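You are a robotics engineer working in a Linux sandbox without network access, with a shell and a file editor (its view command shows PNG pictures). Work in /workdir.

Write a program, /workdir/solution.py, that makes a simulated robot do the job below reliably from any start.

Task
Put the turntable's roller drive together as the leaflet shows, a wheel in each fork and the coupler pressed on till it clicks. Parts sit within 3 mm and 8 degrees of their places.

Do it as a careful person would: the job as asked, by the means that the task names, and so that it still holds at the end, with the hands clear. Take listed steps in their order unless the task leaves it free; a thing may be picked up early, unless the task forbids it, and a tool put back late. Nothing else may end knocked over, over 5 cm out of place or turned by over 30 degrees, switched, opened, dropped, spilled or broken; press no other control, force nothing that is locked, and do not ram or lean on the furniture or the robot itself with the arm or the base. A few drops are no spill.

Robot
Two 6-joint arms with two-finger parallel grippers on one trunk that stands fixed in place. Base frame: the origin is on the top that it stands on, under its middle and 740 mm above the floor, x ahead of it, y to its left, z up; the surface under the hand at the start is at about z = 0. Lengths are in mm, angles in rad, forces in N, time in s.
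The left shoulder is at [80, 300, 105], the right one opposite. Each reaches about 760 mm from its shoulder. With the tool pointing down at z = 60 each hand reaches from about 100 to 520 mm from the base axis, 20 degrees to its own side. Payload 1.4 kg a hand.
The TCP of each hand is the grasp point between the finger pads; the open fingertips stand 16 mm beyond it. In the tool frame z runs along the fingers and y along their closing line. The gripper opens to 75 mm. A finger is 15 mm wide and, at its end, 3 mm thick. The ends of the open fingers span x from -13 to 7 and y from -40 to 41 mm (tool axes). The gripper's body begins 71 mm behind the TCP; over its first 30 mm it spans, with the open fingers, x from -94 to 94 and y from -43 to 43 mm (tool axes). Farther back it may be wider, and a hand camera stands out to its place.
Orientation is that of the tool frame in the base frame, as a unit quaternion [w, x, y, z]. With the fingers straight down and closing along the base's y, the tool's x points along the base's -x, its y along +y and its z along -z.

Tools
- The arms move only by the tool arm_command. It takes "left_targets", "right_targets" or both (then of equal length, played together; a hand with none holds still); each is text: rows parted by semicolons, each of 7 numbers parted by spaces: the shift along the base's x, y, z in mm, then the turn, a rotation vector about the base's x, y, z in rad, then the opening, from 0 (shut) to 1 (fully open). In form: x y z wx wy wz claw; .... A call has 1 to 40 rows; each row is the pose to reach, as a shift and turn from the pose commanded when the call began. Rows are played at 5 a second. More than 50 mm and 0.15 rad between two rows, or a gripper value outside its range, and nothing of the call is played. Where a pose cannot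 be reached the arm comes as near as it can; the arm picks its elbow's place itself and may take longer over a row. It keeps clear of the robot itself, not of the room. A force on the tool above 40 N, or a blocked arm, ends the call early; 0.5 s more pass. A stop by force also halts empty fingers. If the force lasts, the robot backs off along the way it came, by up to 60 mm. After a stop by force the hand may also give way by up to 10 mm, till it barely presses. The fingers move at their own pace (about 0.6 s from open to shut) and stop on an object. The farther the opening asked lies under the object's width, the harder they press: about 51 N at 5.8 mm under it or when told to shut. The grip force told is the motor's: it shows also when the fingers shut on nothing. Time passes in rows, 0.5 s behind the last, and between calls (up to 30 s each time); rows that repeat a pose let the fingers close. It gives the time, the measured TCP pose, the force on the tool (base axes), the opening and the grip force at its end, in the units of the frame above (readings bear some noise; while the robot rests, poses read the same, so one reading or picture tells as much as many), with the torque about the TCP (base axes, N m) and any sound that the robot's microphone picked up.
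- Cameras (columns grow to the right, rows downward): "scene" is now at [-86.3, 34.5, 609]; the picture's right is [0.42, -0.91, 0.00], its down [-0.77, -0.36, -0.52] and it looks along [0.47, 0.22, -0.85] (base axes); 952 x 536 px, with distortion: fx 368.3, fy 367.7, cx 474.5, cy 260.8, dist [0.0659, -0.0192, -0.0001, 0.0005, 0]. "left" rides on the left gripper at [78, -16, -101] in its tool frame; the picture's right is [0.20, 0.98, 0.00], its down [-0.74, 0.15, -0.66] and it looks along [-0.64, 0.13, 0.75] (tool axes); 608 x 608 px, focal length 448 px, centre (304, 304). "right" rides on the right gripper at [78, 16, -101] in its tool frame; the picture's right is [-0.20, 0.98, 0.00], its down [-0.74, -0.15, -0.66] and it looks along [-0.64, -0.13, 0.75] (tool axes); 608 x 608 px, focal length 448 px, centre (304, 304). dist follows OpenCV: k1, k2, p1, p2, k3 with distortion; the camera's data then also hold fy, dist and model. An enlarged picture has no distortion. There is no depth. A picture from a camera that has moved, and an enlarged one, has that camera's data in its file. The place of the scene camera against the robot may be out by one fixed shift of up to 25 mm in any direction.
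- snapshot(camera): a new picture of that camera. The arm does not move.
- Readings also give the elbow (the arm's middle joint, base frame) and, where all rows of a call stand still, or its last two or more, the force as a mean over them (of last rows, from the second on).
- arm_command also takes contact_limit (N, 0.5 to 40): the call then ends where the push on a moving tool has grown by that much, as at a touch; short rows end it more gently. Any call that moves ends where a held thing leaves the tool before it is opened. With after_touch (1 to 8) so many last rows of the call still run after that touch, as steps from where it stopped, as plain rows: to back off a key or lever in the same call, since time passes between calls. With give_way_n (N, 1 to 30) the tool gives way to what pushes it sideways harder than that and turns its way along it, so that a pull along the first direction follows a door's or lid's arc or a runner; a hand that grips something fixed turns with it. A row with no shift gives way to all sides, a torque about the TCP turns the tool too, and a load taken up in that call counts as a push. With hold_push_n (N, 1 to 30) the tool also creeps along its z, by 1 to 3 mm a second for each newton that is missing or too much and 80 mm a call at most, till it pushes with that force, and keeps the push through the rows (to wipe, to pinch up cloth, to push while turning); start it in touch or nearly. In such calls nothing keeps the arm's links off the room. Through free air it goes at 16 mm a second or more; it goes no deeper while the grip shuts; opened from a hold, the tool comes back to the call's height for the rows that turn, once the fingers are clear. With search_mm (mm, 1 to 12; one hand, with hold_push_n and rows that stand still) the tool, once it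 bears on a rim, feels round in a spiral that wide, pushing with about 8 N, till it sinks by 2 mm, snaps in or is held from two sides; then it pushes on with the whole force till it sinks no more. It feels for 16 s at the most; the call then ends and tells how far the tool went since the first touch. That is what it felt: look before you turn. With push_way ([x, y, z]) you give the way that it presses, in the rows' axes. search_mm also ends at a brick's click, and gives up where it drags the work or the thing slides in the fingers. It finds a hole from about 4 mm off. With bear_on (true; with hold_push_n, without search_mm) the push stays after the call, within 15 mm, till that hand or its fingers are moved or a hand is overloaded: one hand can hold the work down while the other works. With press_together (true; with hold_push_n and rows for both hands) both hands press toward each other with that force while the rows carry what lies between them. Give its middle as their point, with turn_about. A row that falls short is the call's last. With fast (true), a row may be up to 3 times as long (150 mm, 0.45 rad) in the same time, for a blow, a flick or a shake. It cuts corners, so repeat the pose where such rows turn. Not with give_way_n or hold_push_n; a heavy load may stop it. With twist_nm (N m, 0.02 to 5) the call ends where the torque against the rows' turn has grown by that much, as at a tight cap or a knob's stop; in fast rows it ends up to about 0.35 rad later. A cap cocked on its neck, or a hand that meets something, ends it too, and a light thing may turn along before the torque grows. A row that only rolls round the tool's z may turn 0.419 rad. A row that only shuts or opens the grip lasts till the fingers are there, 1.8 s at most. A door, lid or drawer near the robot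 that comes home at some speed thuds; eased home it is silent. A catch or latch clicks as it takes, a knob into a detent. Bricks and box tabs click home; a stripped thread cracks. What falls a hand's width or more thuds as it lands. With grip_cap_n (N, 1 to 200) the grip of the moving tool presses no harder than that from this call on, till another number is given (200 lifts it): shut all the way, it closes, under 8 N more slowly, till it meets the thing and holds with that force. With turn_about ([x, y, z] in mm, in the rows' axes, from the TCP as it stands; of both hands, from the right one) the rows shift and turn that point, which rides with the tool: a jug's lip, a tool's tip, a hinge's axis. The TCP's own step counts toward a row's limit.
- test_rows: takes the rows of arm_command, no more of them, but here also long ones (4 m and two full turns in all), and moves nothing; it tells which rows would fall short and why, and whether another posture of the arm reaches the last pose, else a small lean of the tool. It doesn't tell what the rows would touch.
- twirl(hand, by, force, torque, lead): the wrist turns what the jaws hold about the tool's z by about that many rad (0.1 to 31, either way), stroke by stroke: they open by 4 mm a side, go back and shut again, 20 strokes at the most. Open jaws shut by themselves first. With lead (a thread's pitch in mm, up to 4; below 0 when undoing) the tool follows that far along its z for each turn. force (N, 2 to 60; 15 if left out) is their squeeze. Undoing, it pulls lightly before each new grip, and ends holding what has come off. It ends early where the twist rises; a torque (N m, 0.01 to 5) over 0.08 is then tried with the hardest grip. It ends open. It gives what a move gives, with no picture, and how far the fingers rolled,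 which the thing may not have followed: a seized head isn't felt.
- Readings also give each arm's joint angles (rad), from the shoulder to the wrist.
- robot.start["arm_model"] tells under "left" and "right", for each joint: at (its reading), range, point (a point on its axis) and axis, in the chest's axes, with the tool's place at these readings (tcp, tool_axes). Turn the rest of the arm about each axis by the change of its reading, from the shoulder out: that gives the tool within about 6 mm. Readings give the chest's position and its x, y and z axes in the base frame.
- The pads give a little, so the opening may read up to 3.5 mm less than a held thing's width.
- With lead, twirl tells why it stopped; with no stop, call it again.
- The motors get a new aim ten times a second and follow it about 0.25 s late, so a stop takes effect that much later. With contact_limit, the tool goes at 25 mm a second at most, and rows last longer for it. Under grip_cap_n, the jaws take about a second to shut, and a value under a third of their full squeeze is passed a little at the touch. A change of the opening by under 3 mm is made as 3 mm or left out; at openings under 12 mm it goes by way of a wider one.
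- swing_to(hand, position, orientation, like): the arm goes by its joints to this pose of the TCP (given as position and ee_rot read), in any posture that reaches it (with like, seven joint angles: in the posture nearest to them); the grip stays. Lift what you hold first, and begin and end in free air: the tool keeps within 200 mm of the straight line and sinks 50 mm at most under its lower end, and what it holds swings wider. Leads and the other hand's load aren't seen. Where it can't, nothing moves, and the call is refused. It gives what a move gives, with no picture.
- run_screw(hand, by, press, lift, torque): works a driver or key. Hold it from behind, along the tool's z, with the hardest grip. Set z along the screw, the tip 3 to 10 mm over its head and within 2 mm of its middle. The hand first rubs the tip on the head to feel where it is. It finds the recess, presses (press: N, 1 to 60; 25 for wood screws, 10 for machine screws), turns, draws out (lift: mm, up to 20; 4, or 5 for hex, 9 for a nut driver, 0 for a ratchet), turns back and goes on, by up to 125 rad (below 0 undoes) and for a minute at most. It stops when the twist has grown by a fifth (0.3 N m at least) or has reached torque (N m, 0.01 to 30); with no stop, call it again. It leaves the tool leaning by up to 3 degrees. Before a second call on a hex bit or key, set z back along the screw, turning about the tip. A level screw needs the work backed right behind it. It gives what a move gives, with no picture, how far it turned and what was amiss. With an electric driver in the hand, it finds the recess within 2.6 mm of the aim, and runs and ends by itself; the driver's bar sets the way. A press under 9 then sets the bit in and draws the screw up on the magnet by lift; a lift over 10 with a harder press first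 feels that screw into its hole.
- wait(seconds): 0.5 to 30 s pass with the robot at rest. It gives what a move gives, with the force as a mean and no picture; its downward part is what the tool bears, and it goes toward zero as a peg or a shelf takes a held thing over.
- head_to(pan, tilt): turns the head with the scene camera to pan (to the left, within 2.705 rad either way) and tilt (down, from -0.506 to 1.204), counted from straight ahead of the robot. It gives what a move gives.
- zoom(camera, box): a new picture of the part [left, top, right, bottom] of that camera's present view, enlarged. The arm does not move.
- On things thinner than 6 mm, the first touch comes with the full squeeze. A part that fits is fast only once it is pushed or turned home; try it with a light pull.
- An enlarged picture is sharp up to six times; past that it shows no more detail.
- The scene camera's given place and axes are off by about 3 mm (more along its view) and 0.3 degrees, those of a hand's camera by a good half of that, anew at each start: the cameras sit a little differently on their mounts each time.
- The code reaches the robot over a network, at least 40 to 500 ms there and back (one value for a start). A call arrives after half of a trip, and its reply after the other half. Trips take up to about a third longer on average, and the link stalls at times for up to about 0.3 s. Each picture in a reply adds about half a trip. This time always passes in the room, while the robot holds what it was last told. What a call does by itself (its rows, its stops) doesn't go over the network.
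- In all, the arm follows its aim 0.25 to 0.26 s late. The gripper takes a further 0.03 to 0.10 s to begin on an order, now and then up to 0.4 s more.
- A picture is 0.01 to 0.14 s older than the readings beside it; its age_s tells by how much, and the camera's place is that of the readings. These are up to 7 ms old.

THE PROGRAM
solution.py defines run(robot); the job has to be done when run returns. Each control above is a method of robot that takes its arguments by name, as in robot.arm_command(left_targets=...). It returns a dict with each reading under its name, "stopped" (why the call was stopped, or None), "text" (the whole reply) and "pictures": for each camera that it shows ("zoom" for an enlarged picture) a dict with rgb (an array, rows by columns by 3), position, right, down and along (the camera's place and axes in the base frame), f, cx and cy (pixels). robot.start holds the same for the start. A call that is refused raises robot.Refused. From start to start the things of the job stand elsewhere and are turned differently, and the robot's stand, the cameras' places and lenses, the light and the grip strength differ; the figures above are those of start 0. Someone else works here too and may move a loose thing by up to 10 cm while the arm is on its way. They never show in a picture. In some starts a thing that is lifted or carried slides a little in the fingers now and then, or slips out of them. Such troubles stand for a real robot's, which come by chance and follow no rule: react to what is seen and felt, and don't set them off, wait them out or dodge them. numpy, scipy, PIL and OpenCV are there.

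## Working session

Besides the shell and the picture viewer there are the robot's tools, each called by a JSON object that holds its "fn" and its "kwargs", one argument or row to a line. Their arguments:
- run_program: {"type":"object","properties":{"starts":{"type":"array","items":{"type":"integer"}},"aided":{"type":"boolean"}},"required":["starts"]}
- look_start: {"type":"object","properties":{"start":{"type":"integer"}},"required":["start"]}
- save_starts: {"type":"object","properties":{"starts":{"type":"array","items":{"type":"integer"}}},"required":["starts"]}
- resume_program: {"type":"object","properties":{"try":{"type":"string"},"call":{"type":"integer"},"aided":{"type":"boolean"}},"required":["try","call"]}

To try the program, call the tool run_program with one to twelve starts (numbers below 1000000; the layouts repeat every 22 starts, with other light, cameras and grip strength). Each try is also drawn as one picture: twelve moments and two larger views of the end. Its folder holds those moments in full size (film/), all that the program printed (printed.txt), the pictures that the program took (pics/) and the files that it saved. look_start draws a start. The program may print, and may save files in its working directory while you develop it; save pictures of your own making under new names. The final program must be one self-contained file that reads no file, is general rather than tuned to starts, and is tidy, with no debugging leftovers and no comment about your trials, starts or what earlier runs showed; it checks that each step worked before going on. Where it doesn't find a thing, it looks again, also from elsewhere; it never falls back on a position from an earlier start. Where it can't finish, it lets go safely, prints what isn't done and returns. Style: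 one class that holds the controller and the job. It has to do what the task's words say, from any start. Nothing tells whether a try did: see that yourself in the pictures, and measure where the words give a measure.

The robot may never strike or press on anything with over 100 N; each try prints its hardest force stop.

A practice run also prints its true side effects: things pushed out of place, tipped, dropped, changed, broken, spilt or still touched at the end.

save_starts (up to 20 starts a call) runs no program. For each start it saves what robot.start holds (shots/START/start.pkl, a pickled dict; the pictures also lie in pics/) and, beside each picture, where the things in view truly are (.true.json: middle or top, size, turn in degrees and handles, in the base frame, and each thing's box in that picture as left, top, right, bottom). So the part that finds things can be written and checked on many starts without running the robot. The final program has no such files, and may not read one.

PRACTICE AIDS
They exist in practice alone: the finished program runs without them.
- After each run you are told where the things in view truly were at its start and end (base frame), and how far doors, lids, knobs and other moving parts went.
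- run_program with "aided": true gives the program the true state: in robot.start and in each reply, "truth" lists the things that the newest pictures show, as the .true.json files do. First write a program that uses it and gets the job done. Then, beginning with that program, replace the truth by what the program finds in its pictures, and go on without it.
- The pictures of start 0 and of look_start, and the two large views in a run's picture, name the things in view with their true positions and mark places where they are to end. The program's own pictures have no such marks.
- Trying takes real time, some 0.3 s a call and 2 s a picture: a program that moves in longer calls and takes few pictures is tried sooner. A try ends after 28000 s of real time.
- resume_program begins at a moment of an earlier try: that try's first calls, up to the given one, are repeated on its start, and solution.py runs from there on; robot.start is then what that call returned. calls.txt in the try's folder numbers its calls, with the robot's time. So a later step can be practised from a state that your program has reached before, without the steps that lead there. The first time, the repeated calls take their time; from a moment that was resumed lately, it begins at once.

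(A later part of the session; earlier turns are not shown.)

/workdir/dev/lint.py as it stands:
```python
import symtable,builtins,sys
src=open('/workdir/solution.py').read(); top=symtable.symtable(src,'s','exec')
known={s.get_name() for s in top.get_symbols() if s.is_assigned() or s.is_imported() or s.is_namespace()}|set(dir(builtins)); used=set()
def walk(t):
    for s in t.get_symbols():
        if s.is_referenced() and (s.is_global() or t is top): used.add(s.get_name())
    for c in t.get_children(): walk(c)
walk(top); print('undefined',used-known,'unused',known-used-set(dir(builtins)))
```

```bash
cd /workdir && cmp solution.py dev/final_055.py && echo same && wc -l solution.py && python dev/lint.py; cat dev/measure.py | head -60
```

```text
same
1358 solution.py
undefined set() unused {'run'}
import numpy as np
# start: plinth x y yaw | guide x y z yaw | 3 x wheel x y z yaw | coupler x y z yaw   (copied from the replies)
D = """6602 265 -218 73 253 -229 42 134 246 -140 45 104 208 -274 45 44 342 -240 45 164 265 -218 60 -107
6606 319 -170 -47 303 -165 42 73 243 -146 45 163 378 -116 45 43 337 -248 45 103 319 -170 60 -47
6610 302 -223 140 313 -209 42 -40 223 -208 45 170 354 -161 45 -130 330 -297 45 111 302 -223 60 80
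6609 332 201 -97 325 216 42 23 284 138 45 53 300 275 45 -67 411 192 45 173 332 201 60 23
6612 341 291 95 357 293 42 -85 294 357 45 125 420 298 45 -175 307 219 45 -115 341 291 60 34
6613 250 308 -91 267 307 42 -90 330 308 45 0 209 238 45 -120 210 377 45 -60 250 308 60 29
6614 353 203 -93 345 217 42 28 432 200 45 178 310 134 45 57 315 274 45 118 353 203 60 26
6615 278 327 -88 269 341 42 34 232 394 45 124 243 255 45 64 358 333 45 4 278 327 60 -88
6616 302 268 -83 295 253 42 157 270 195 45 67 381 278 45 -173 253 333 45 -53 302 268 60 -84
6617 341 122 88 358 122 42 -93 422 119 45 177 305 194 45 117 298 55 45 57 341 122 60 147
6619 267 170 -90 259 185 42 29 226 102 45 59 347 168 45 -1 229 241 45 119 267 170 60 -90
6620 235 281 -90 227 295 42 30 195 212 45 -121 315 281 45 0 195 351 45 -60 235 281 60 30
6600 242 268 91 259 268 42 -90 323 268 45 180 202 337 45 120 203 198 45 -120 242 268 60 151
6601 323 360 -80 339 363 42 -81 402 374 45 -171 294 286 45 -110 271 422 45 -50 323 360 60 160
6603 315 259 -98 309 274 42 22 267 196 45 52 395 248 45 -8 285 333 45 -68 315 259 60 -98
6604 295 224 -91 312 223 42 -90 376 224 45 -179 255 154 45 -120 255 293 45 -60 295 224 60 149
6605 278 264 87 270 249 42 148 242 334 45 118 236 195 45 58 359 260 45 178 278 264 60 -93
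6607 329 248 -78 318 261 42 41 302 173 45 71 276 309 45 -49 407 264 45 11 329 248 60 162
6608 241 236 177 258 235 42 -94 196 170 45 -124 321 231 45 -4 206 308 45 -64 241 236 60 27
6611 296 248 8 313 250 42 -82 266 174 45 68 247 312 45 128 376 259 45 -172 296 248 60 -82
6618 263 278 -106 252 266 42 134 341 257 45 -16 243 355 45 104 206 222 45 -136 263 278 60 133
6621 289 331 92 281 316 42 153 369 334 45 3 246 399 45 -57 252 259 45 63 289 331 60 152
6624 265 -218 73 281 -222 42 -107 247 -139 45 103 206 -272 45 43 341 -241 45 163 265 -218 60 -108
6632 302 -223 140 312 -209 42 -39 223 -209 45 171 353 -161 45 -129 330 -297 45 110 302 -223 60 80"""
wrap = lambda a, m: (a + m / 2) % m - m / 2
out = []
for l in D.split('\n'):
    v = np.array(l.split(), float); p, g, w, c = v[1:4], v[4:8], v[8:20].reshape(3, 4), v[20:]
    a = np.radians(g[3] + 90 + np.array([0, 120, 240])); forks = p[:2] + 80 * np.c_[np.cos(a), np.sin(a)]
    d = np.linalg.norm(w[:, None, :2] - forks, axis=2); k = d.argmin(1); assert sorted(k) == [0, 1, 2]
    out.append([d.min(1).max(), np.abs(wrap(w[:, 3] - np.degrees(a[k]), 180)).max(), abs(wrap(g[3] - p[2], 30)),
                np.linalg.norm(c[:2] - p[:2]), abs(wrap(c[3] - p[2], 30))])
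print(len(out), 'worst: wheel off fork mm, wheel deg, guide deg, coupler mm, coupler deg', np.max(out, 0).round(1))
```

{"fn": "run_program", "kwargs": {
  "starts": [8824,8825,8826,8827,8828,8829,8830,8831,8832,8833,8834,8835]
}}

```text
start 8824: the program ran to its end; ended at 387 s after 280 calls; force stops 0; side effects: none; picture: runs/057_start8824/film.png
truly, at the start (base frame, mm): turntable plinth middle [265.0, -218.0, 30.0], turned 73.0 degrees; roller guide middle [221.0, 85.0, 8.0], turned -140.0 degrees; turntable wheel middle [362.0, -496.0, 11.0], turned -20.0 degrees; turntable wheel middle [317.0, -509.0, 11.0], turned 63.0 degrees; turntable wheel middle [94.0, -538.0, 11.0], turned 124.0 degrees; drive coupler middle [95.0, -428.0, 9.0], turned -171.0 degrees; wheel rest middle [232.0, -485.0, 4.0], turned -90.0 degrees; leaflet middle [575.0, -94.0, 133.0], turned -81.0 degrees
truly, at the end (base frame, mm): turntable plinth middle [265.0, -218.0, 30.0], turned 73.0 degrees; roller guide middle [252.0, -229.0, 42.0], turned 130.0 degrees; turntable wheel middle [250.0, -139.0, 45.0], turned 100.0 degrees; turntable wheel middle [204.0, -270.0, 45.0], turned 40.0 degrees; turntable wheel middle [341.0, -246.0, 45.0], turned 160.0 degrees; drive coupler middle [265.0, -218.0, 60.0], turned -107.0 degrees; wheel rest middle [232.0, -485.0, 4.0], turned -90.0 degrees

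start 8825: the program ran to its end; ended at 375 s after 268 calls; force stops 0; side effects: none; picture: runs/057_start8825/film.png
truly, at the start (base frame, mm): turntable plinth middle [315.0, 259.0, 30.0], turned -98.0 degrees; roller guide middle [247.0, 548.0, 8.0], turned 101.0 degrees; turntable wheel middle [88.0, 36.0, 11.0], turned 41.0 degrees; turntable wheel middle [373.0, -129.0, 11.0], turned -4.0 degrees; turntable wheel middle [255.0, 60.0, 11.0], turned -4.0 degrees; drive coupler middle [285.0, -46.0, 9.0], turned -101.0 degrees; leaflet middle [588.0, 300.0, 133.0], turned -90.0 degrees; wheel rest middle [232.0, -85.0, 4.0], turned -90.0 degrees
truly, at the end (base frame, mm): turntable plinth middle [315.0, 259.0, 30.0], turned -98.0 degrees; roller guide middle [309.0, 275.0, 42.0], turned 23.0 degrees; turntable wheel middle [267.0, 196.0, 45.0], turned 53.0 degrees; turntable wheel middle [395.0, 249.0, 45.0], turned -7.0 degrees; turntable wheel middle [285.0, 334.0, 45.0], turned -67.0 degrees; drive coupler middle [315.0, 259.0, 60.0], turned -98.0 degrees; wheel rest middle [232.0, -85.0, 4.0], turned -90.0 degrees; leaflet middle [588.0, 300.0, 133.0], turned -90.0 degrees

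start 8826: the program ran to its end; ended at 368 s after 305 calls; force stops 0; side effects: none; picture: runs/057_start8826/film.png
truly, at the start (base frame, mm): turntable plinth middle [295.0, 224.0, 30.0], turned -91.0 degrees; roller guide middle [124.0, 484.0, 8.0], turned 60.0 degrees; turntable wheel middle [103.0, 102.0, 11.0], turned 63.0 degrees; turntable wheel middle [164.0, 70.0, 11.0], turned 124.0 degrees; turntable wheel middle [435.0, 77.0, 11.0], turned -61.0 degrees; drive coupler middle [434.0, -180.0, 9.0], turned 116.0 degrees; leaflet middle [596.0, 154.0, 133.0], turned -89.0 degrees; wheel rest middle [232.0, -85.0, 4.0], turned -90.0 degrees
truly, at the end (base frame, mm): turntable plinth middle [295.0, 224.0, 30.0], turned -91.0 degrees; roller guide middle [312.0, 224.0, 42.0], turned -90.0 degrees; turntable wheel middle [255.0, 293.0, 45.0], turned 120.0 degrees; turntable wheel middle [256.0, 154.0, 45.0], turned 60.0 degrees; turntable wheel middle [375.0, 225.0, 45.0], turned 0.0 degrees; drive coupler middle [295.0, 224.0, 60.0], turned 149.0 degrees; wheel rest middle [232.0, -85.0, 4.0], turned -90.0 degrees

start 8827: the program ran to its end; ended at 497 s after 334 calls; force stops 0; side effects: none; picture: runs/057_start8827/film.png
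truly, at the start (base frame, mm): turntable plinth middle [278.0, 264.0, 30.0], turned 87.0 degrees; roller guide middle [264.0, 528.0, 8.0], turned -142.0 degrees; turntable wheel middle [281.0, -205.0, 11.0], turned 130.0 degrees; turntable wheel middle [149.0, 54.0, 11.0], turned 37.0 degrees; turntable wheel middle [329.0, 37.0, 11.0], turned 174.0 degrees; drive coupler middle [278.0, 67.0, 9.0], turned -93.0 degrees; leaflet middle [595.0, 199.0, 133.0], turned -91.0 degrees; wheel rest middle [232.0, -85.0, 4.0], turned -90.0 degrees
truly, at the end (base frame, mm): turntable plinth middle [278.0, 264.0, 30.0], turned 87.0 degrees; roller guide middle [295.0, 262.0, 42.0], turned -94.0 degrees; turntable wheel middle [359.0, 258.0, 45.0], turned 176.0 degrees; turntable wheel middle [243.0, 336.0, 45.0], turned -64.0 degrees; turntable wheel middle [234.0, 198.0, 45.0], turned -124.0 degrees; drive coupler middle [278.0, 264.0, 60.0], turned -92.0 degrees; wheel rest middle [232.0, -85.0, 4.0], turned -90.0 degrees

start 8828: the program ran to its end; ended at 412 s after 330 calls; force stops 0; side effects: none; picture: runs/057_start8828/film.png
truly, at the start (base frame, mm): turntable plinth middle [319.0, -170.0, 30.0], turned -47.0 degrees; roller guide middle [200.0, 84.0, 8.0], turned -178.0 degrees; turntable wheel middle [555.0, -363.0, 11.0], turned -101.0 degrees; turntable wheel middle [399.0, -317.0, 11.0], turned -93.0 degrees; drive coupler middle [487.0, -280.0, 9.0], turned -109.0 degrees; wheel rest middle [507.0, -462.0, 4.0], turned -45.0 degrees; leaflet middle [609.0, -65.0, 133.0], turned -43.0 degrees
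truly, at the end (base frame, mm): turntable plinth middle [319.0, -170.0, 30.0], turned -47.0 degrees; roller guide middle [304.0, -165.0, 42.0], turned 73.0 degrees; turntable wheel middle [377.0, -115.0, 45.0], turned -137.0 degrees; turntable wheel middle [242.0, -147.0, 45.0], turned -17.0 degrees; turntable wheel middle [338.0, -248.0, 45.0], turned -77.0 degrees; drive coupler middle [319.0, -170.0, 60.0], turned -46.0 degrees; wheel rest middle [507.0, -462.0, 4.0], turned -45.0 degrees

start 8829: the program ran to its end; ended at 413 s after 276 calls; force stops 0; side effects: none; picture: runs/057_start8829/film.png
truly, at the start (base frame, mm): turntable plinth middle [329.0, 248.0, 30.0], turned -78.0 degrees; roller guide middle [351.0, 542.0, 8.0], turned 4.0 degrees; turntable wheel middle [221.0, 79.0, 11.0], turned 59.0 degrees; turntable wheel middle [292.0, -165.0, 11.0], turned 35.0 degrees; turntable wheel middle [331.0, 82.0, 11.0], turned -20.0 degrees; drive coupler middle [331.0, -38.0, 9.0], turned -6.0 degrees; leaflet middle [600.0, 214.0, 133.0], turned -89.0 degrees; wheel rest middle [232.0, -85.0, 4.0], turned -90.0 degrees
truly, at the end (base frame, mm): turntable plinth middle [329.0, 248.0, 30.0], turned -78.0 degrees; roller guide middle [344.0, 251.0, 42.0], turned -79.0 degrees; turntable wheel middle [302.0, 173.0, 45.0], turned 71.0 degrees; turntable wheel middle [276.0, 309.0, 45.0], turned -49.0 degrees; turntable wheel middle [407.0, 264.0, 45.0], turned 10.0 degrees; drive coupler middle [329.0, 248.0, 60.0], turned 42.0 degrees; wheel rest middle [232.0, -85.0, 4.0], turned -90.0 degrees

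start 8830: the program ran to its end; ended at 347 s after 276 calls; force stops 0; side effects: none; picture: runs/057_start8830/film.png
truly, at the start (base frame, mm): turntable plinth middle [241.0, 236.0, 30.0], turned 177.0 degrees; roller guide middle [201.0, 563.0, 8.0], turned -32.0 degrees; turntable wheel middle [83.0, 94.0, 11.0], turned -25.0 degrees; turntable wheel middle [122.0, -3.0, 11.0], turned 12.0 degrees; turntable wheel middle [330.0, 0.0, 11.0], turned -1.0 degrees; drive coupler middle [-41.0, 96.0, 9.0], turned -141.0 degrees; leaflet middle [551.0, 288.0, 133.0], turned -89.0 degrees; wheel rest middle [182.0, -35.0, 4.0], turned -90.0 degrees
truly, at the end (base frame, mm): turntable plinth middle [241.0, 236.0, 30.0], turned 177.0 degrees; roller guide middle [257.0, 236.0, 42.0], turned -91.0 degrees; turntable wheel middle [199.0, 168.0, 45.0], turned -121.0 degrees; turntable wheel middle [203.0, 307.0, 45.0], turned -61.0 degrees; turntable wheel middle [321.0, 236.0, 45.0], turned -1.0 degrees; drive coupler middle [241.0, 236.0, 60.0], turned 26.0 degrees; wheel rest middle [182.0, -35.0, 4.0], turned -90.0 degrees; leaflet middle [551.0, 288.0, 133.0], turned -89.0 degrees

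start 8831: the program ran to its end; ended at 419 s after 291 calls; force stops 0; side effects: none; picture: runs/057_start8831/film.png
truly, at the start (base frame, mm): turntable plinth middle [332.0, 201.0, 30.0], turned -97.0 degrees; roller guide middle [263.0, 525.0, 8.0], turned 59.0 degrees; turntable wheel middle [80.0, 146.0, 11.0], turned 11.0 degrees; turntable wheel middle [141.0, 8.0, 11.0], turned 12.0 degrees; turntable wheel middle [430.0, -50.0, 11.0], turned 177.0 degrees; drive coupler middle [105.0, 81.0, 9.0], turned -34.0 degrees; leaflet middle [587.0, 248.0, 133.0], turned -86.0 degrees; wheel rest middle [232.0, -85.0, 4.0], turned -90.0 degrees
truly, at the end (base frame, mm): turntable plinth middle [332.0, 201.0, 30.0], turned -97.0 degrees; roller guide middle [325.0, 217.0, 42.0], turned 23.0 degrees; turntable wheel middle [284.0, 138.0, 45.0], turned -127.0 degrees; turntable wheel middle [300.0, 275.0, 45.0], turned -67.0 degrees; turntable wheel middle [411.0, 192.0, 45.0], turned 174.0 degrees; drive coupler middle [332.0, 201.0, 60.0], turned 22.0 degrees; wheel rest middle [232.0, -85.0, 4.0], turned -90.0 degrees; leaflet middle [587.0, 248.0, 133.0], turned -86.0 degrees

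start 8832: the program ran to its end; ended at 488 s after 366 calls; force stops 0; side effects: none; picture: runs/057_start8832/film.png
truly, at the start (base frame, mm): turntable plinth middle [302.0, -223.0, 30.0], turned 140.0 degrees; roller guide middle [183.0, 51.0, 8.0], turned 65.0 degrees; turntable wheel middle [588.0, -367.0, 11.0], turned 175.0 degrees; turntable wheel middle [436.0, -321.0, 11.0], turned 177.0 degrees; turntable wheel middle [417.0, -569.0, 11.0], turned 100.0 degrees; drive coupler middle [648.0, -404.0, 9.0], turned 73.0 degrees; leaflet middle [570.0, -93.0, 133.0], turned -54.0 degrees; wheel rest middle [507.0, -462.0, 4.0], turned -45.0 degrees
truly, at the end (base frame, mm): turntable plinth middle [302.0, -223.0, 30.0], turned 140.0 degrees; roller guide middle [312.0, -210.0, 42.0], turned -40.0 degrees; turntable wheel middle [223.0, -208.0, 45.0], turned 170.0 degrees; turntable wheel middle [353.0, -161.0, 45.0], turned -130.0 degrees; turntable wheel middle [329.0, -297.0, 45.0], turned 111.0 degrees; drive coupler middle [302.0, -223.0, 60.0], turned 80.0 degrees; wheel rest middle [507.0, -462.0, 4.0], turned -45.0 degrees

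start 8833: the program ran to its end; ended at 342 s after 291 calls; force stops 0; side effects: none; picture: runs/057_start8833/film.png
truly, at the start (base frame, mm): turntable plinth middle [296.0, 248.0, 30.0], turned 8.0 degrees; roller guide middle [259.0, 500.0, 8.0], turned -27.0 degrees; turntable wheel middle [457.0, 67.0, 11.0], turned 143.0 degrees; turntable wheel middle [340.0, 67.0, 11.0], turned 175.0 degrees; turntable wheel middle [327.0, -1.0, 11.0], turned -154.0 degrees; drive coupler middle [152.0, 77.0, 9.0], turned -177.0 degrees; leaflet middle [552.0, 380.0, 133.0], turned -94.0 degrees; wheel rest middle [232.0, 15.0, 4.0], turned -90.0 degrees
truly, at the end (base frame, mm): turntable plinth middle [296.0, 248.0, 30.0], turned 8.0 degrees; roller guide middle [312.0, 251.0, 42.0], turned -83.0 degrees; turntable wheel middle [265.0, 175.0, 45.0], turned 68.0 degrees; turntable wheel middle [375.0, 259.0, 45.0], turned -173.0 degrees; turntable wheel middle [247.0, 313.0, 45.0], turned 127.0 degrees; drive coupler middle [296.0, 248.0, 60.0], turned -82.0 degrees; leaflet middle [552.0, 380.0, 133.0], turned -94.0 degrees; wheel rest middle [232.0, 15.0, 4.0], turned -90.0 degrees

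start 8834: the program ran to its end; ended at 388 s after 275 calls; force stops 0; side effects: none; picture: runs/057_start8834/film.png
truly, at the start (base frame, mm): turntable plinth middle [341.0, 291.0, 30.0], turned 95.0 degrees; roller guide middle [232.0, 621.0, 8.0], turned -51.0 degrees; turntable wheel middle [131.0, -41.0, 11.0], turned -161.0 degrees; turntable wheel middle [347.0, 94.0, 11.0], turned 175.0 degrees; turntable wheel middle [118.0, 86.0, 11.0], turned 154.0 degrees; drive coupler middle [340.0, 26.0, 9.0], turned 63.0 degrees; leaflet middle [591.0, 382.0, 133.0], turned -89.0 degrees; wheel rest middle [232.0, 15.0, 4.0], turned -90.0 degrees
truly, at the end (base frame, mm): turntable plinth middle [341.0, 291.0, 30.0], turned 95.0 degrees; roller guide middle [357.0, 292.0, 42.0], turned -85.0 degrees; turntable wheel middle [294.0, 357.0, 45.0], turned 125.0 degrees; turntable wheel middle [420.0, 297.0, 45.0], turned -175.0 degrees; turntable wheel middle [306.0, 218.0, 45.0], turned -115.0 degrees; drive coupler middle [341.0, 291.0, 60.0], turned 34.0 degrees; wheel rest middle [232.0, 15.0, 4.0], turned -90.0 degrees; leaflet middle [591.0, 382.0, 133.0], turned -89.0 degrees

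start 8835: the program ran to its end; ended at 362 s after 286 calls; force stops 0; side effects: none; picture: runs/057_start8835/film.png
truly, at the start (base frame, mm): turntable plinth middle [317.0, 285.0, 30.0], turned -92.0 degrees; roller guide middle [284.0, 572.0, 8.0], turned -165.0 degrees; turntable wheel middle [296.0, 15.0, 11.0], turned 41.0 degrees; turntable wheel middle [184.0, 63.0, 11.0], turned 109.0 degrees; turntable wheel middle [308.0, 59.0, 11.0], turned 177.0 degrees; drive coupler middle [189.0, 131.0, 9.0], turned 87.0 degrees; leaflet middle [575.0, 327.0, 133.0], turned -88.0 degrees; wheel rest middle [232.0, 15.0, 4.0], turned -90.0 degrees
truly, at the end (base frame, mm): turntable plinth middle [317.0, 285.0, 30.0], turned -92.0 degrees; roller guide middle [309.0, 300.0, 42.0], turned 29.0 degrees; turntable wheel middle [278.0, 356.0, 45.0], turned 119.0 degrees; turntable wheel middle [276.0, 217.0, 45.0], turned -121.0 degrees; turntable wheel middle [397.0, 284.0, 45.0], turned 179.0 degrees; drive coupler middle [317.0, 285.0, 60.0], turned 148.0 degrees; wheel rest middle [232.0, 15.0, 4.0], turned -90.0 degrees; leaflet middle [575.0, 327.0, 133.0], turned -88.0 degrees
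```

```bash
cd /workdir && cat > dev/measure57.py <<'EOF'
import numpy as np
D = """8824 265 -218 73 252 -229 42 130 250 -139 45 100 204 -270 45 40 341 -246 45 160 265 -218 60 -107
8825 315 259 -98 309 275 42 23 267 196 45 53 395 249 45 -7 285 334 45 -67 315 259 60 -98
8826 295 224 -91 312 224 42 -90 255 293 45 120 256 154 45 60 375 225 45 0 295 224 60 149
8827 278 264 87 295 262 42 -94 359 258 45 176 243 336 45 -64 234 198 45 -124 278 264 60 -92
8828 319 -170 -47 304 -165 42 73 377 -115 45 -137 242 -147 45 -17 338 -248 45 -77 319 -170 60 -46
8829 329 248 -78 344 251 42 -79 302 173 45 71 276 309 45 -49 407 264 45 10 329 248 60 42
8830 241 236 177 257 236 42 -91 199 168 45 -121 203 307 45 -61 321 236 45 -1 241 236 60 26
8831 332 201 -97 325 217 42 23 284 138 45 -127 300 275 45 -67 411 192 45 174 332 201 60 22
8832 302 -223 140 312 -210 42 -40 223 -208 45 170 353 -161 45 -130 329 -297 45 111 302 -223 60 80
8833 296 248 8 312 251 42 -83 265 175 45 68 375 259 45 -173 247 313 45 127 296 248 60 -82
8834 341 291 95 357 292 42 -85 294 357 45 125 420 297 45 -175 306 218 45 -115 341 291 60 34
8835 317 285 -92 309 300 42 29 278 356 45 119 276 217 45 -121 397 284 45 179 317 285 60 148"""
wrap = lambda a, m: (a + m / 2) % m - m / 2
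out = []
for l in D.split('\n'):
    v = np.array(l.split(), float); p, g, w, c = v[1:4], v[4:8], v[8:20].reshape(3, 4), v[20:]
    a = np.radians(g[3] + 90 + np.array([0, 120, 240])); forks = p[:2] + 80 * np.c_[np.cos(a), np.sin(a)]
    d = np.linalg.norm(w[:, None, :2] - forks, axis=2); k = d.argmin(1); assert sorted(k) == [0, 1, 2]
    out.append([d.min(1).max(), np.abs(wrap(w[:, 3] - np.degrees(a[k]), 180)).max(), abs(wrap(g[3] - p[2], 30)),
                np.linalg.norm(c[:2] - p[:2]), abs(wrap(c[3] - p[2], 30))])
    print(int(v[0]), np.round(out[-1],1))
print(len(out), 'worst: wheel off fork mm, wheel deg, guide deg, coupler mm, coupler deg', np.max(out, 0).round(1))
EOF
python dev/measure57.py; for d in runs/057_start*; do echo "== $d"; cat $d/printed.txt; done
```

```text
8824 [1.1 0.  3.  0.  0. ]
8825 [1.9 0.  1.  0.  0. ]
8826 [1.2 0.  1.  0.  0. ]
8827 [1.3 0.  1.  0.  1. ]
8828 [1. 0. 0. 0. 1.]
8829 [1.2 1.  1.  0.  0. ]
8830 [1.4 0.  2.  0.  1. ]
8831 [0.9 1.  0.  0.  1. ]
8832 [1.2 1.  0.  0.  0. ]
8833 [1.4 1.  1.  0.  0. ]
8834 [1.3 0.  0.  0.  1. ]
8835 [1.1 0.  1.  0.  0. ]
12 worst: wheel off fork mm, wheel deg, guide deg, coupler mm, coupler deg [1.9 1.  3.  0.  1. ]
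== runs/057_start8824
== runs/057_start8825
== runs/057_start8826
== runs/057_start8827
== runs/057_start8828
== runs/057_start8829
== runs/057_start8830
== runs/057_start8831
== runs/057_start8832
== runs/057_start8833
== runs/057_start8834
== runs/057_start8835
```

View /workdir/runs/057_start8827/film.png

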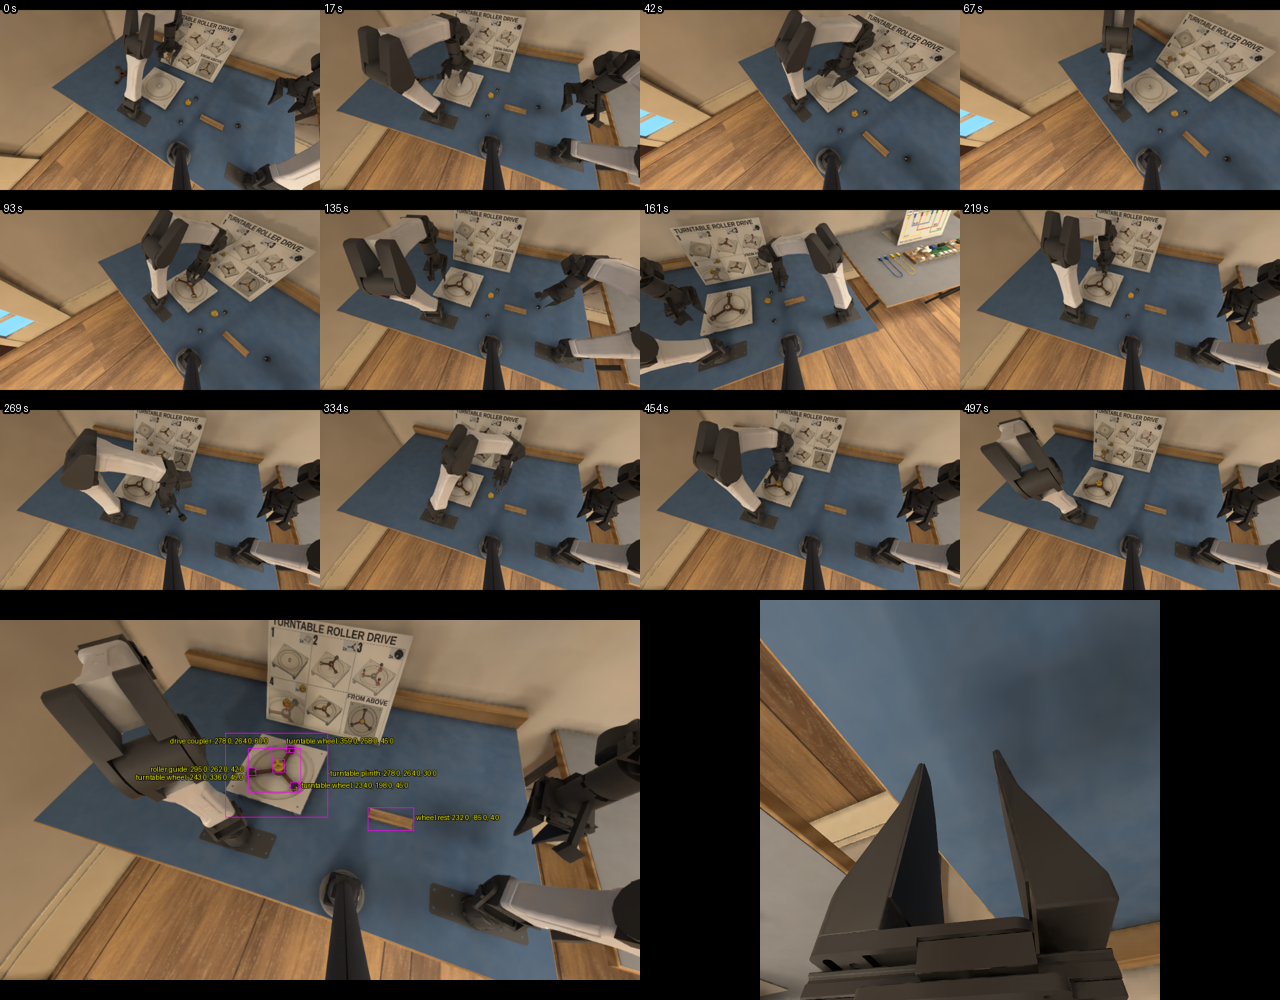

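```bash
cd /workdir && ls -la runs/057_start8827 runs/055_start8821 | head -40; wc -c runs/057_start*/printed.txt runs/055_start*/printed.txt; grep -n "print(" solution.py; head -20 runs/057_start8827/calls.txt | cut -c1-220
```

```text
runs/055_start8821:
total 1380
drwxr-xr-x   4 agent agent    4096 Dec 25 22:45 .
drwxr-xr-x 330 agent agent   12288 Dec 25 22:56 ..
-rw-r--r--   1 agent agent   16618 Jan  1  1970 calls.txt
drwxr-xr-x   2 agent agent    4096 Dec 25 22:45 film
-rw-r--r--   1 agent agent 1273462 Jan  1  1970 film.png
drwxr-xr-x   2 agent agent   20480 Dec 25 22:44 pics
-rw-r--r--   1 agent agent     390 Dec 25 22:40 printed.txt
-rw-r--r--   1 agent agent   72463 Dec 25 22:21 solution.py

runs/057_start8827:
total 1424
drwxr-xr-x   4 agent agent    4096 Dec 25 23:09 .
drwxr-xr-x 330 agent agent   12288 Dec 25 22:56 ..
-rw-r--r--   1 agent agent    6891 Jan  1  1970 calls.txt
drwxr-xr-x   2 agent agent    4096 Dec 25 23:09 film
-rw-r--r--   1 agent agent 1343068 Jan  1  1970 film.png
drwxr-xr-x   2 agent agent   12288 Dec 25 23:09 pics
-rw-r--r--   1 agent agent       0 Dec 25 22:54 printed.txt
-rw-r--r--   1 agent agent   72463 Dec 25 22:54 solution.py
  0 runs/057_start8824/printed.txt
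  0 runs/057_start8825/printed.txt
  0 runs/057_start8826/printed.txt
  0 runs/057_start8827/printed.txt
  0 runs/057_start8828/printed.txt
  0 runs/057_start8829/printed.txt
  0 runs/057_start8830/printed.txt
  0 runs/057_start8831/printed.txt
  0 runs/057_start8832/printed.txt
  0 runs/057_start8833/printed.txt
  0 runs/057_start8834/printed.txt
  0 runs/057_start8835/printed.txt
 61 runs/055_start8812/printed.txt
  0 runs/055_start8813/printed.txt
  0 runs/055_start8814/printed.txt
  0 runs/055_start8815/printed.txt
 66 runs/055_start8816/printed.txt
  0 runs/055_start8817/printed.txt
121 runs/055_start8818/printed.txt
  0 runs/055_start8819/printed.txt
  0 runs/055_start8820/printed.txt
390 runs/055_start8821/printed.txt
  0 runs/055_start8822/printed.txt
  0 runs/055_start8823/printed.txt
638 total
1345:                print(f"Trying again, as {trouble}.")
1354:            print(f"Not done: {name} is not in its place.")
1 1.1 s swing_to
2 1.4 s test_rows
3 4.7 s arm_command
4 5.9 s swing_to
5 6.3 s test_rows
6 9.7 s arm_command
7 11.2 s head_to
8 11.6 s snapshot
9 14.6 s test_rows
10 16.2 s arm_command
11 16.6 s snapshot
12 17.1 s zoom
13 17.6 s snapshot
14 18.8 s test_rows
15 20.8 s arm_command
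16 22.2 s head_to
17 22.6 s snapshot
18 23.4 s zoom
19 25.2 s zoom
20 26.9 s zoom
```

```bash
cd /workdir && cat runs/055_start*/printed.txt; awk '$2>325' runs/057_start8827/calls.txt | awk '{printf "%s:%s:%s ", $1,$2,$4} END{print ""}'; for d in runs/057_start*; do echo "$d $(grep -c . $d/calls.txt) $(awk '{print $4}' $d/calls.txt | sort | uniq -c | tr '\n' ' ' | tr -s ' ')"; done; sed -n 1200,1358p solution.py
```

```text
Trying again, as the coupler is no longer where it was seen.
Trying again, as the roller guide is no longer where it was seen.
Trying again, as the roller guide slipped out of the fingers.
Trying again, as the wheel is no longer where it was seen.
Trying again, as the left arm has no clear posture for its next step.
Trying again, as the left arm has no clear posture for its next step.
Trying again, as the wheel slipped out of the fingers.
Trying again, as the left arm has no clear posture for its next step.
Trying again, as the left arm has no clear posture for its next step.
Trying again, as the wheel slipped out of the fingers.
222:328.1:arm_command 223:328.5:snapshot 224:329.3:zoom 225:330.8:test_rows 226:331.8:arm_command 227:332.1:zoom 228:333.8:arm_command 229:334.2:zoom 230:335.7:arm_command 231:336.0:test_rows 232:339.8:arm_command 233:340.2:zoom 234:342.4:arm_command 235:344.1:arm_command 236:344.5:zoom 237:345.4:test_rows 238:351.4:arm_command 239:351.7:snapshot 240:352.3:zoom 241:353.8:arm_command 242:354.1:snapshot 243:354.6:zoom 244:356.0:arm_command 245:356.3:test_rows 246:359.9:arm_command 247:360.3:snapshot 248:360.8:zoom 249:361.5:test_rows 250:364.9:arm_command 251:365.2:snapshot 252:365.8:zoom 253:366.4:test_rows 254:369.9:arm_command 255:370.2:snapshot 256:370.7:zoom 257:371.4:test_rows 258:376.2:arm_command 259:376.6:test_rows 260:381.2:arm_command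 261:382.5:arm_command 262:384.1:arm_command 263:384.4:snapshot 264:385.1:zoom 265:386.6:head_to 266:386.9:snapshot 267:387.9:zoom 268:390.1:arm_command 269:391.1:test_rows 270:395.5:arm_command 271:395.8:snapshot 272:396.6:zoom 273:400.5:test_rows 274:402.1:arm_command 275:402.4:snapshot 276:403.2:zoom 277:407.3:test_rows 278:408.8:arm_command 279:409.1:zoom 280:410.7:arm_command 281:411.0:zoom 282:412.5:arm_command 283:412.9:test_rows 284:416.5:arm_command 285:416.9:zoom 286:418.8:arm_command 287:420.4:arm_command 288:420.7:zoom 289:421.5:test_rows 290:425.2:arm_command 291:425.5:snapshot 292:426.0:zoom 293:427.7:arm_command 294:428.0:snapshot 295:428.6:zoom 296:429.9:arm_command 297:430.3:test_rows 298:433.9:arm_command 299:434.2:snapshot 300:434.7:zoom 301:435.3:test_rows 302:438.8:arm_command 303:439.1:snapshot 304:439.6:zoom 305:440.2:test_rows 306:445.3:arm_command 307:445.6:test_rows 308:449.9:arm_command 309:451.1:arm_command 310:452.3:arm_command 311:453.5:arm_command 312:454.7:arm_command 313:456.0:arm_command 314:457.2:arm_command 315:458.4:arm_command 316:461.0:arm_command 317:462.4:arm_command 318:464.0:arm_command 319:464.7:test_rows 320:466.8:arm_command 321:467.2:snapshot 322:467.7:zoom 323:468.7:test_rows 324:475.5:arm_command 325:475.9:snapshot 326:476.5:zoom 327:477.4:test_rows 328:485.4:arm_command 329:485.8:snapshot 330:486.3:zoom 331:487.4:test_rows 332:493.0:arm_command 333:493.6:test_rows 334:496.9:arm_command 
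runs/057_start8824 280  104 arm_command 8 head_to 45 snapshot 2 swing_to 50 test_rows 71 zoom 
runs/057_start8825 268  99 arm_command 8 head_to 41 snapshot 2 swing_to 44 test_rows 74 zoom 
runs/057_start8826 305  116 arm_command 11 head_to 46 snapshot 2 swing_to 49 test_rows 81 zoom 
runs/057_start8827 334  122 arm_command 11 head_to 52 snapshot 2 swing_to 58 test_rows 89 zoom 
runs/057_start8828 330  112 arm_command 10 head_to 51 snapshot 2 swing_to 52 test_rows 103 zoom 
runs/057_start8829 276  101 arm_command 8 head_to 43 snapshot 2 swing_to 45 test_rows 77 zoom 
runs/057_start8830 276  102 arm_command 8 head_to 44 snapshot 2 swing_to 46 test_rows 74 zoom 
runs/057_start8831 291  104 arm_command 10 head_to 45 snapshot 2 swing_to 48 test_rows 82 zoom 
runs/057_start8832 366  134 arm_command 16 head_to 55 snapshot 2 swing_to 60 test_rows 99 zoom 
runs/057_start8833 291  107 arm_command 8 head_to 46 snapshot 2 swing_to 51 test_rows 77 zoom 
runs/057_start8834 275  103 arm_command 8 head_to 41 snapshot 2 swing_to 46 test_rows 75 zoom 
runs/057_start8835 286  105 arm_command 8 head_to 44 snapshot 2 swing_to 49 test_rows 78 zoom 
        The first view, the wide one, leads; in the others, a shadow's edge is easily taken for the guide's."""
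        whole = Record(skin=[("brown", solids_of(GUIDE) + placed(FORKS[forks], solids_of(WHEEL)[:1]))])

        def measure(guess):
            slack, tilt = (1.5, 1.5, 0.001), (0.001, 0.001, 3)
            return fit(views, whole, fit(views[:1], whole, guess, slack, tilt, reach=4)[0], slack, tilt, reach=0.6)

        pose, support = measure(self.plinth @ self.guide)
        if support < 0.7:
            trials = match(views[0], whole, self.plinth @ self.guide @ turn("z", np.arange(-57, 60, 3)), 0, 2)
            pose, support = best_of([(pose, support), *map(measure, trials[:2])])
        if support < 0.3 or norm((pose - self.plinth)[:2, 3]) > 4:
            self.seated.discard((GUIDE.name, 0))
            raise RuntimeError("the roller guide is not where it was put")
        self.guide = inv(self.plinth) @ pose

    def insert(self, kind, number):
        """Brings the held part to its seat and lets go of it there."""
        arm, self.unsure = self.main, True
        which = self.visit(arm, self.seats(kind, number) @ inv(arm.load.held))

        def aim():
            view = self.see_plinth(arm)
            close = self.see_load(arm, view)
            if kind is WHEEL:
                views = [without(part, solids_of(kind), tool_of(arm) @ arm.load.held) for part in (view, close)]
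                self.see_guide(views, self.filled())
            return self.seats(kind, number)[which] @ inv(arm.load.held)

        brink = kind.stages[-1][0]
        for x, y in ((0, 0), (0, 0), (0.8, 0), (-0.8, 0), (0, 0.8), (0, -0.8)):
            goal = self.descend(arm, lambda: aim() @ shift(x, y), kind.stages[-1:] if x or y else kind.stages)
            stop = max(0, FLOOR + FORK_TOP - (goal @ FINGERTIP)[2, 3]) if kind is WHEEL else 0
            if self.sinks(arm, goal, brink - 8, 2.5) and self.sinks(arm, goal, stop, max(2.2, 3.5 - stop)):
                if kind is WHEEL:
                    self.square_guide(arm, shift(z=stop) @ goal)
                if kind is not COUPLER or self.press(arm, goal):
                    return self.release(arm)
            self.follow(arm, [self.posture_for(arm, shift(z=brink + 1) @ goal)])
        raise RuntimeError(f"the {kind.name} does not go into its place")

    def sinks(self, arm, goal, height, leeway):
        """Eases the hand down to a height over the goal, and tells whether it got there."""
        self.ease(arm, shift(z=height) @ goal)
        return (tool_of(arm) - goal)[2, 3] < height + leeway

    def square_guide(self, arm, goal):
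        """Turns a guide that has strayed back to its place, by the wheel that is still held in its fork."""
        if abs(heading(self.guide)) > 2.5:
            back = turn("z", -np.clip(heading(self.guide), -12, 12))
            self.ease(arm, self.plinth @ back @ inv(self.plinth) @ goal)
            self.guide = back @ self.guide

    def press(self, arm, goal):
        """Pushes the coupler down, a little harder each time, then takes the push off; tells whether it clicked."""
        self.clicked = False
        postures = solve(arm, shift(z=-np.arange(0, 70, 1.5)) @ goal, np.tile(posture_of(arm), (47, 1)))[0]
        for row in range(2, len(postures), 2):
            self.drive(arm, postures[row - 1:row + 1])
            if self.clicked or arm.push > MOST_PUSH:
                break
        self.drive(arm, postures[row::-2])
        return self.clicked

    def check(self, kind, number):
        """Tells, by a look from where the hand is, whether the guide or a wheel sits in its place."""
        arm = self.main
        view = self.see_plinth(arm)
        if kind is WHEEL:
            self.see_guide([view], sorted({*self.filled(), number}))
        seat = self.seats(kind, number)[0]
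        close = self.close_up(view, arm, seat[:3, 3], kind.reach + 15)
        pose, support = fit([close], kind, seat, (0.5, 0.2, 3) if kind is WHEEL else 2, 3)
        off = inv(seat) @ pose
        self.seated.discard((kind.name, number))
        if support < 0.42 or norm(off[:3, 3] + (0, 0, 0.7)) > 2.6 or max(skew(kind, DOWN @ off), abs(heading(off))) > 7:
            return False
        if kind is GUIDE:
            self.guide = shift(z=13) @ turn("z", heading(off))
        self.seated.add((kind.name, number))
        return True

    def inspect(self, kind, number):
        """Tells whether the guide or a wheel sits in its place, with a second look from the side if need be."""
        turns = np.arange(0, 360, 15)
        for aside in (0, 90):
            tools = shift(z=60) @ self.seats(kind, number)[0] @ turn("z", turns) @ DOWN @ inv(PINCH)
            self.visit(self.main, tools, 0, np.abs((turns - aside + 90) % 180 - 90))
            if self.check(kind, number):
                return True
        return False

    def withdraw(self):
        """Raises the hands from wherever they were stopped. A coupler that has clicked home stays there."""
        for arm in self.arms:
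            if arm.load and arm.load.kind is COUPLER and self.clicked:
                self.release(arm)
            if tool_of(arm)[2, 3] < 100:
                self.rise(arm, min(50, 110 - tool_of(arm)[2, 3]))

    def empty_hands(self):
        for arm in self.arms:
            if arm.load:
                self.set_down(arm)

    # ------------------------------------------------------------ the job

    def filled(self):
        return [number for number in range(3) if (WHEEL.name, number) in self.seated]

    def undone(self):
        return [(kind, number) for kind, number in STEPS
                if not (self.clicked if kind is COUPLER else (kind.name, number) in self.seated)]

    def next_step(self):
        """Fits the next part or, when all are on, looks the wheels over once more; tells whether the job is done."""
        self.withdraw()
        if self.plinth is None:
            self.find_plinth()
        self.empty_hands()
        if not self.undone():
            return all(self.inspect(WHEEL, number) for number in range(3))
        kind, number = self.undone()[0]
        if kind is COUPLER or not (self.unsure and self.inspect(kind, number)):
            self.unsure = False
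            self.fetch(kind, self.seats(kind, number))
            self.insert(kind, number)
            if kind is not COUPLER and not self.check(kind, number):
                raise RuntimeError(f"the {kind.name} does not sit in its place")
        self.unsure = False
        return False

    def run(self):
        troubles = (RuntimeError, ValueError, self.robot.Refused)
        for arm in self.arms:
            with suppress(*troubles):
                self.park(arm, np.degrees(-arm.reading[0]))
        for _ in range(50):
            try:
                if self.setbacks > MOST_SETBACKS or self.next_step():
                    break
                self.setbacks, self.sightings = 0, []
                for arm in self.arms:
                    arm.shunned = arm.shunned[:0]
            except troubles as trouble:
                print(f"Trying again, as {trouble}.")
                self.setbacks += 1
                for arm in self.arms:
                    arm.shunned, arm.trim = np.vstack([arm.shunned, posture_of(arm)]), USUAL_TRIM
        for step in (self.withdraw, self.empty_hands, lambda: self.park(self.main), lambda: self.park(self.main, 50)):
            with suppress(*troubles):
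                step()
        for kind, number in self.undone():
            name = f"wheel {number + 1}" if kind is WHEEL else f"the {kind.name}"
            print(f"Not done: {name} is not in its place.")


def run(robot):
    Assembler(robot).run()
```

View /workdir/runs/057_start8832/film.png

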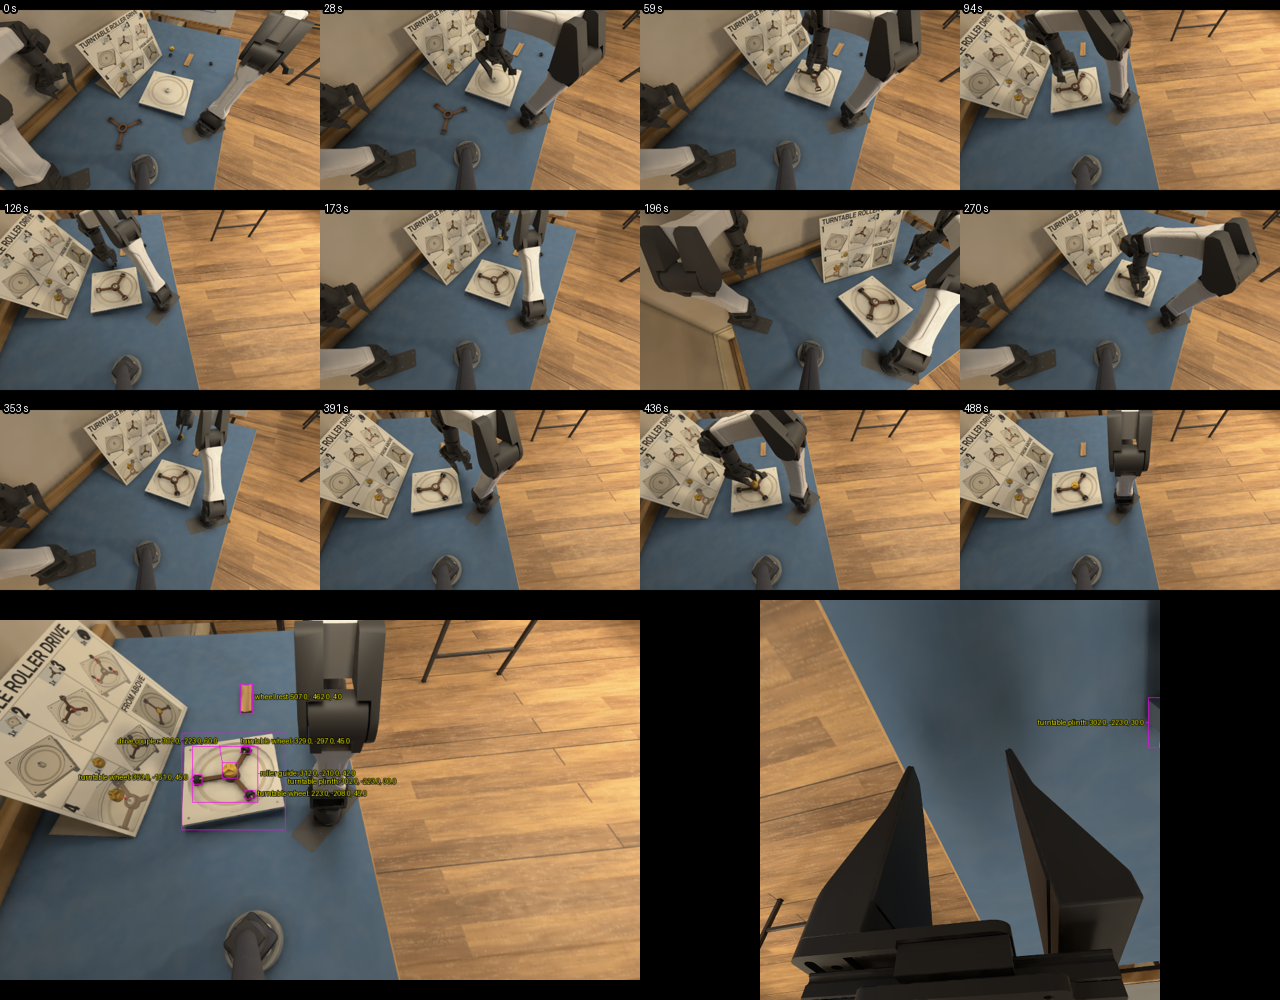

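```bash
cd /workdir && grep -n "def fetch" -A48 solution.py; ls runs/057_start8827/pics | tail -70 | tr '\n' ' '
```

```text
1177:    def fetch(self, kind, seats):
1178-        """Ends with a part of that kind held squarely in the main hand, by way of the table if need be."""
1179-        for _ in range(5):
1180-            pose = self.find(kind)
1181-            if kind is WHEEL:
1182-                pose = squared(pose, (0, 0, 1))
1183-            self.park(next(arm for arm in self.arms if arm is not self.main))
1184-            costs = [self.bother(arm, kind, pose, seats) + 20 * (arm is not self.main) for arm in self.arms]
1185-            if np.isinf(min(costs)):
1186-                raise RuntimeError(f"neither hand can take the {kind.name} where it was seen")
1187-            arm = self.arms[np.argmin(costs)]
1188-            if arm is not self.main:
1189-                self.park(self.main)
1190-            self.pick(arm, kind, pose, seats)
1191-            if arm is self.main and skew(kind, arm.load.held) < MOST_SKEW:
1192-                return
1193-            self.set_down(arm)
1194-            self.park(arm)
1195-        raise RuntimeError(f"the {kind.name} does not come squarely into the hand")
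1196-
1197-    def see_guide(self, views, forks):
1198-        """Measures how the guide, with wheels in these forks, lies in the dish, where it may have turned.
1199-
1200-        The first view, the wide one, leads; in the others, a shadow's edge is easily taken for the guide's."""
1201-        whole = Record(skin=[("brown", solids_of(GUIDE) + placed(FORKS[forks], solids_of(WHEEL)[:1]))])
1202-
1203-        def measure(guess):
1204-            slack, tilt = (1.5, 1.5, 0.001), (0.001, 0.001, 3)
1205-            return fit(views, whole, fit(views[:1], whole, guess, slack, tilt, reach=4)[0], slack, tilt, reach=0.6)
1206-
1207-        pose, support = measure(self.plinth @ self.guide)
1208-        if support < 0.7:
1209-            trials = match(views[0], whole, self.plinth @ self.guide @ turn("z", np.arange(-57, 60, 3)), 0, 2)
1210-            pose, support = best_of([(pose, support), *map(measure, trials[:2])])
1211-        if support < 0.3 or norm((pose - self.plinth)[:2, 3]) > 4:
1212-            self.seated.discard((GUIDE.name, 0))
1213-            raise RuntimeError("the roller guide is not where it was put")
1214-        self.guide = inv(self.plinth) @ pose
1215-
1216-    def insert(self, kind, number):
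1217-        """Brings the held part to its seat and lets go of it there."""
1218-        arm, self.unsure = self.main, True
1219-        which = self.visit(arm, self.seats(kind, number) @ inv(arm.load.held))
1220-
1221-        def aim():
1222-            view = self.see_plinth(arm)
1223-            close = self.see_load(arm, view)
1224-            if kind is WHEEL:
1225-                views = [without(part, solids_of(kind), tool_of(arm) @ arm.load.held) for part in (view, close)]
273_zoom.json 273_zoom.png 275_left.json 275_left.png 276_zoom.json 276_zoom.png 280_left.json 280_left.png 281_zoom.json 281_zoom.png 284_left.json 284_left.png 285_zoom.json 285_zoom.png 288_left.json 288_left.png 290_zoom.json 290_zoom.png 297_left.json 297_left.png 298_zoom.json 298_zoom.png 300_scene.json 300_scene.png 301_zoom.json 301_zoom.png 305_left.json 305_left.png 306_zoom.json 306_zoom.png 309_left.json 309_left.png 310_zoom.json 310_zoom.png 314_zoom.json 314_zoom.png 316_zoom.json 316_zoom.png 320_zoom.json 320_zoom.png 323_zoom.json 323_zoom.png 326_left.json 326_left.png 327_zoom.json 327_zoom.png 329_left.json 329_left.png 330_zoom.json 330_zoom.png 335_left.json 335_left.png 336_zoom.json 336_zoom.png 339_left.json 339_left.png 340_zoom.json 340_zoom.png 358_left.json 358_left.png 359_zoom.json 359_zoom.png 362_left.json 362_left.png 363_zoom.json 363_zoom.png 367_left.json 367_left.png 368_zoom.json 368_zoom.png 
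```

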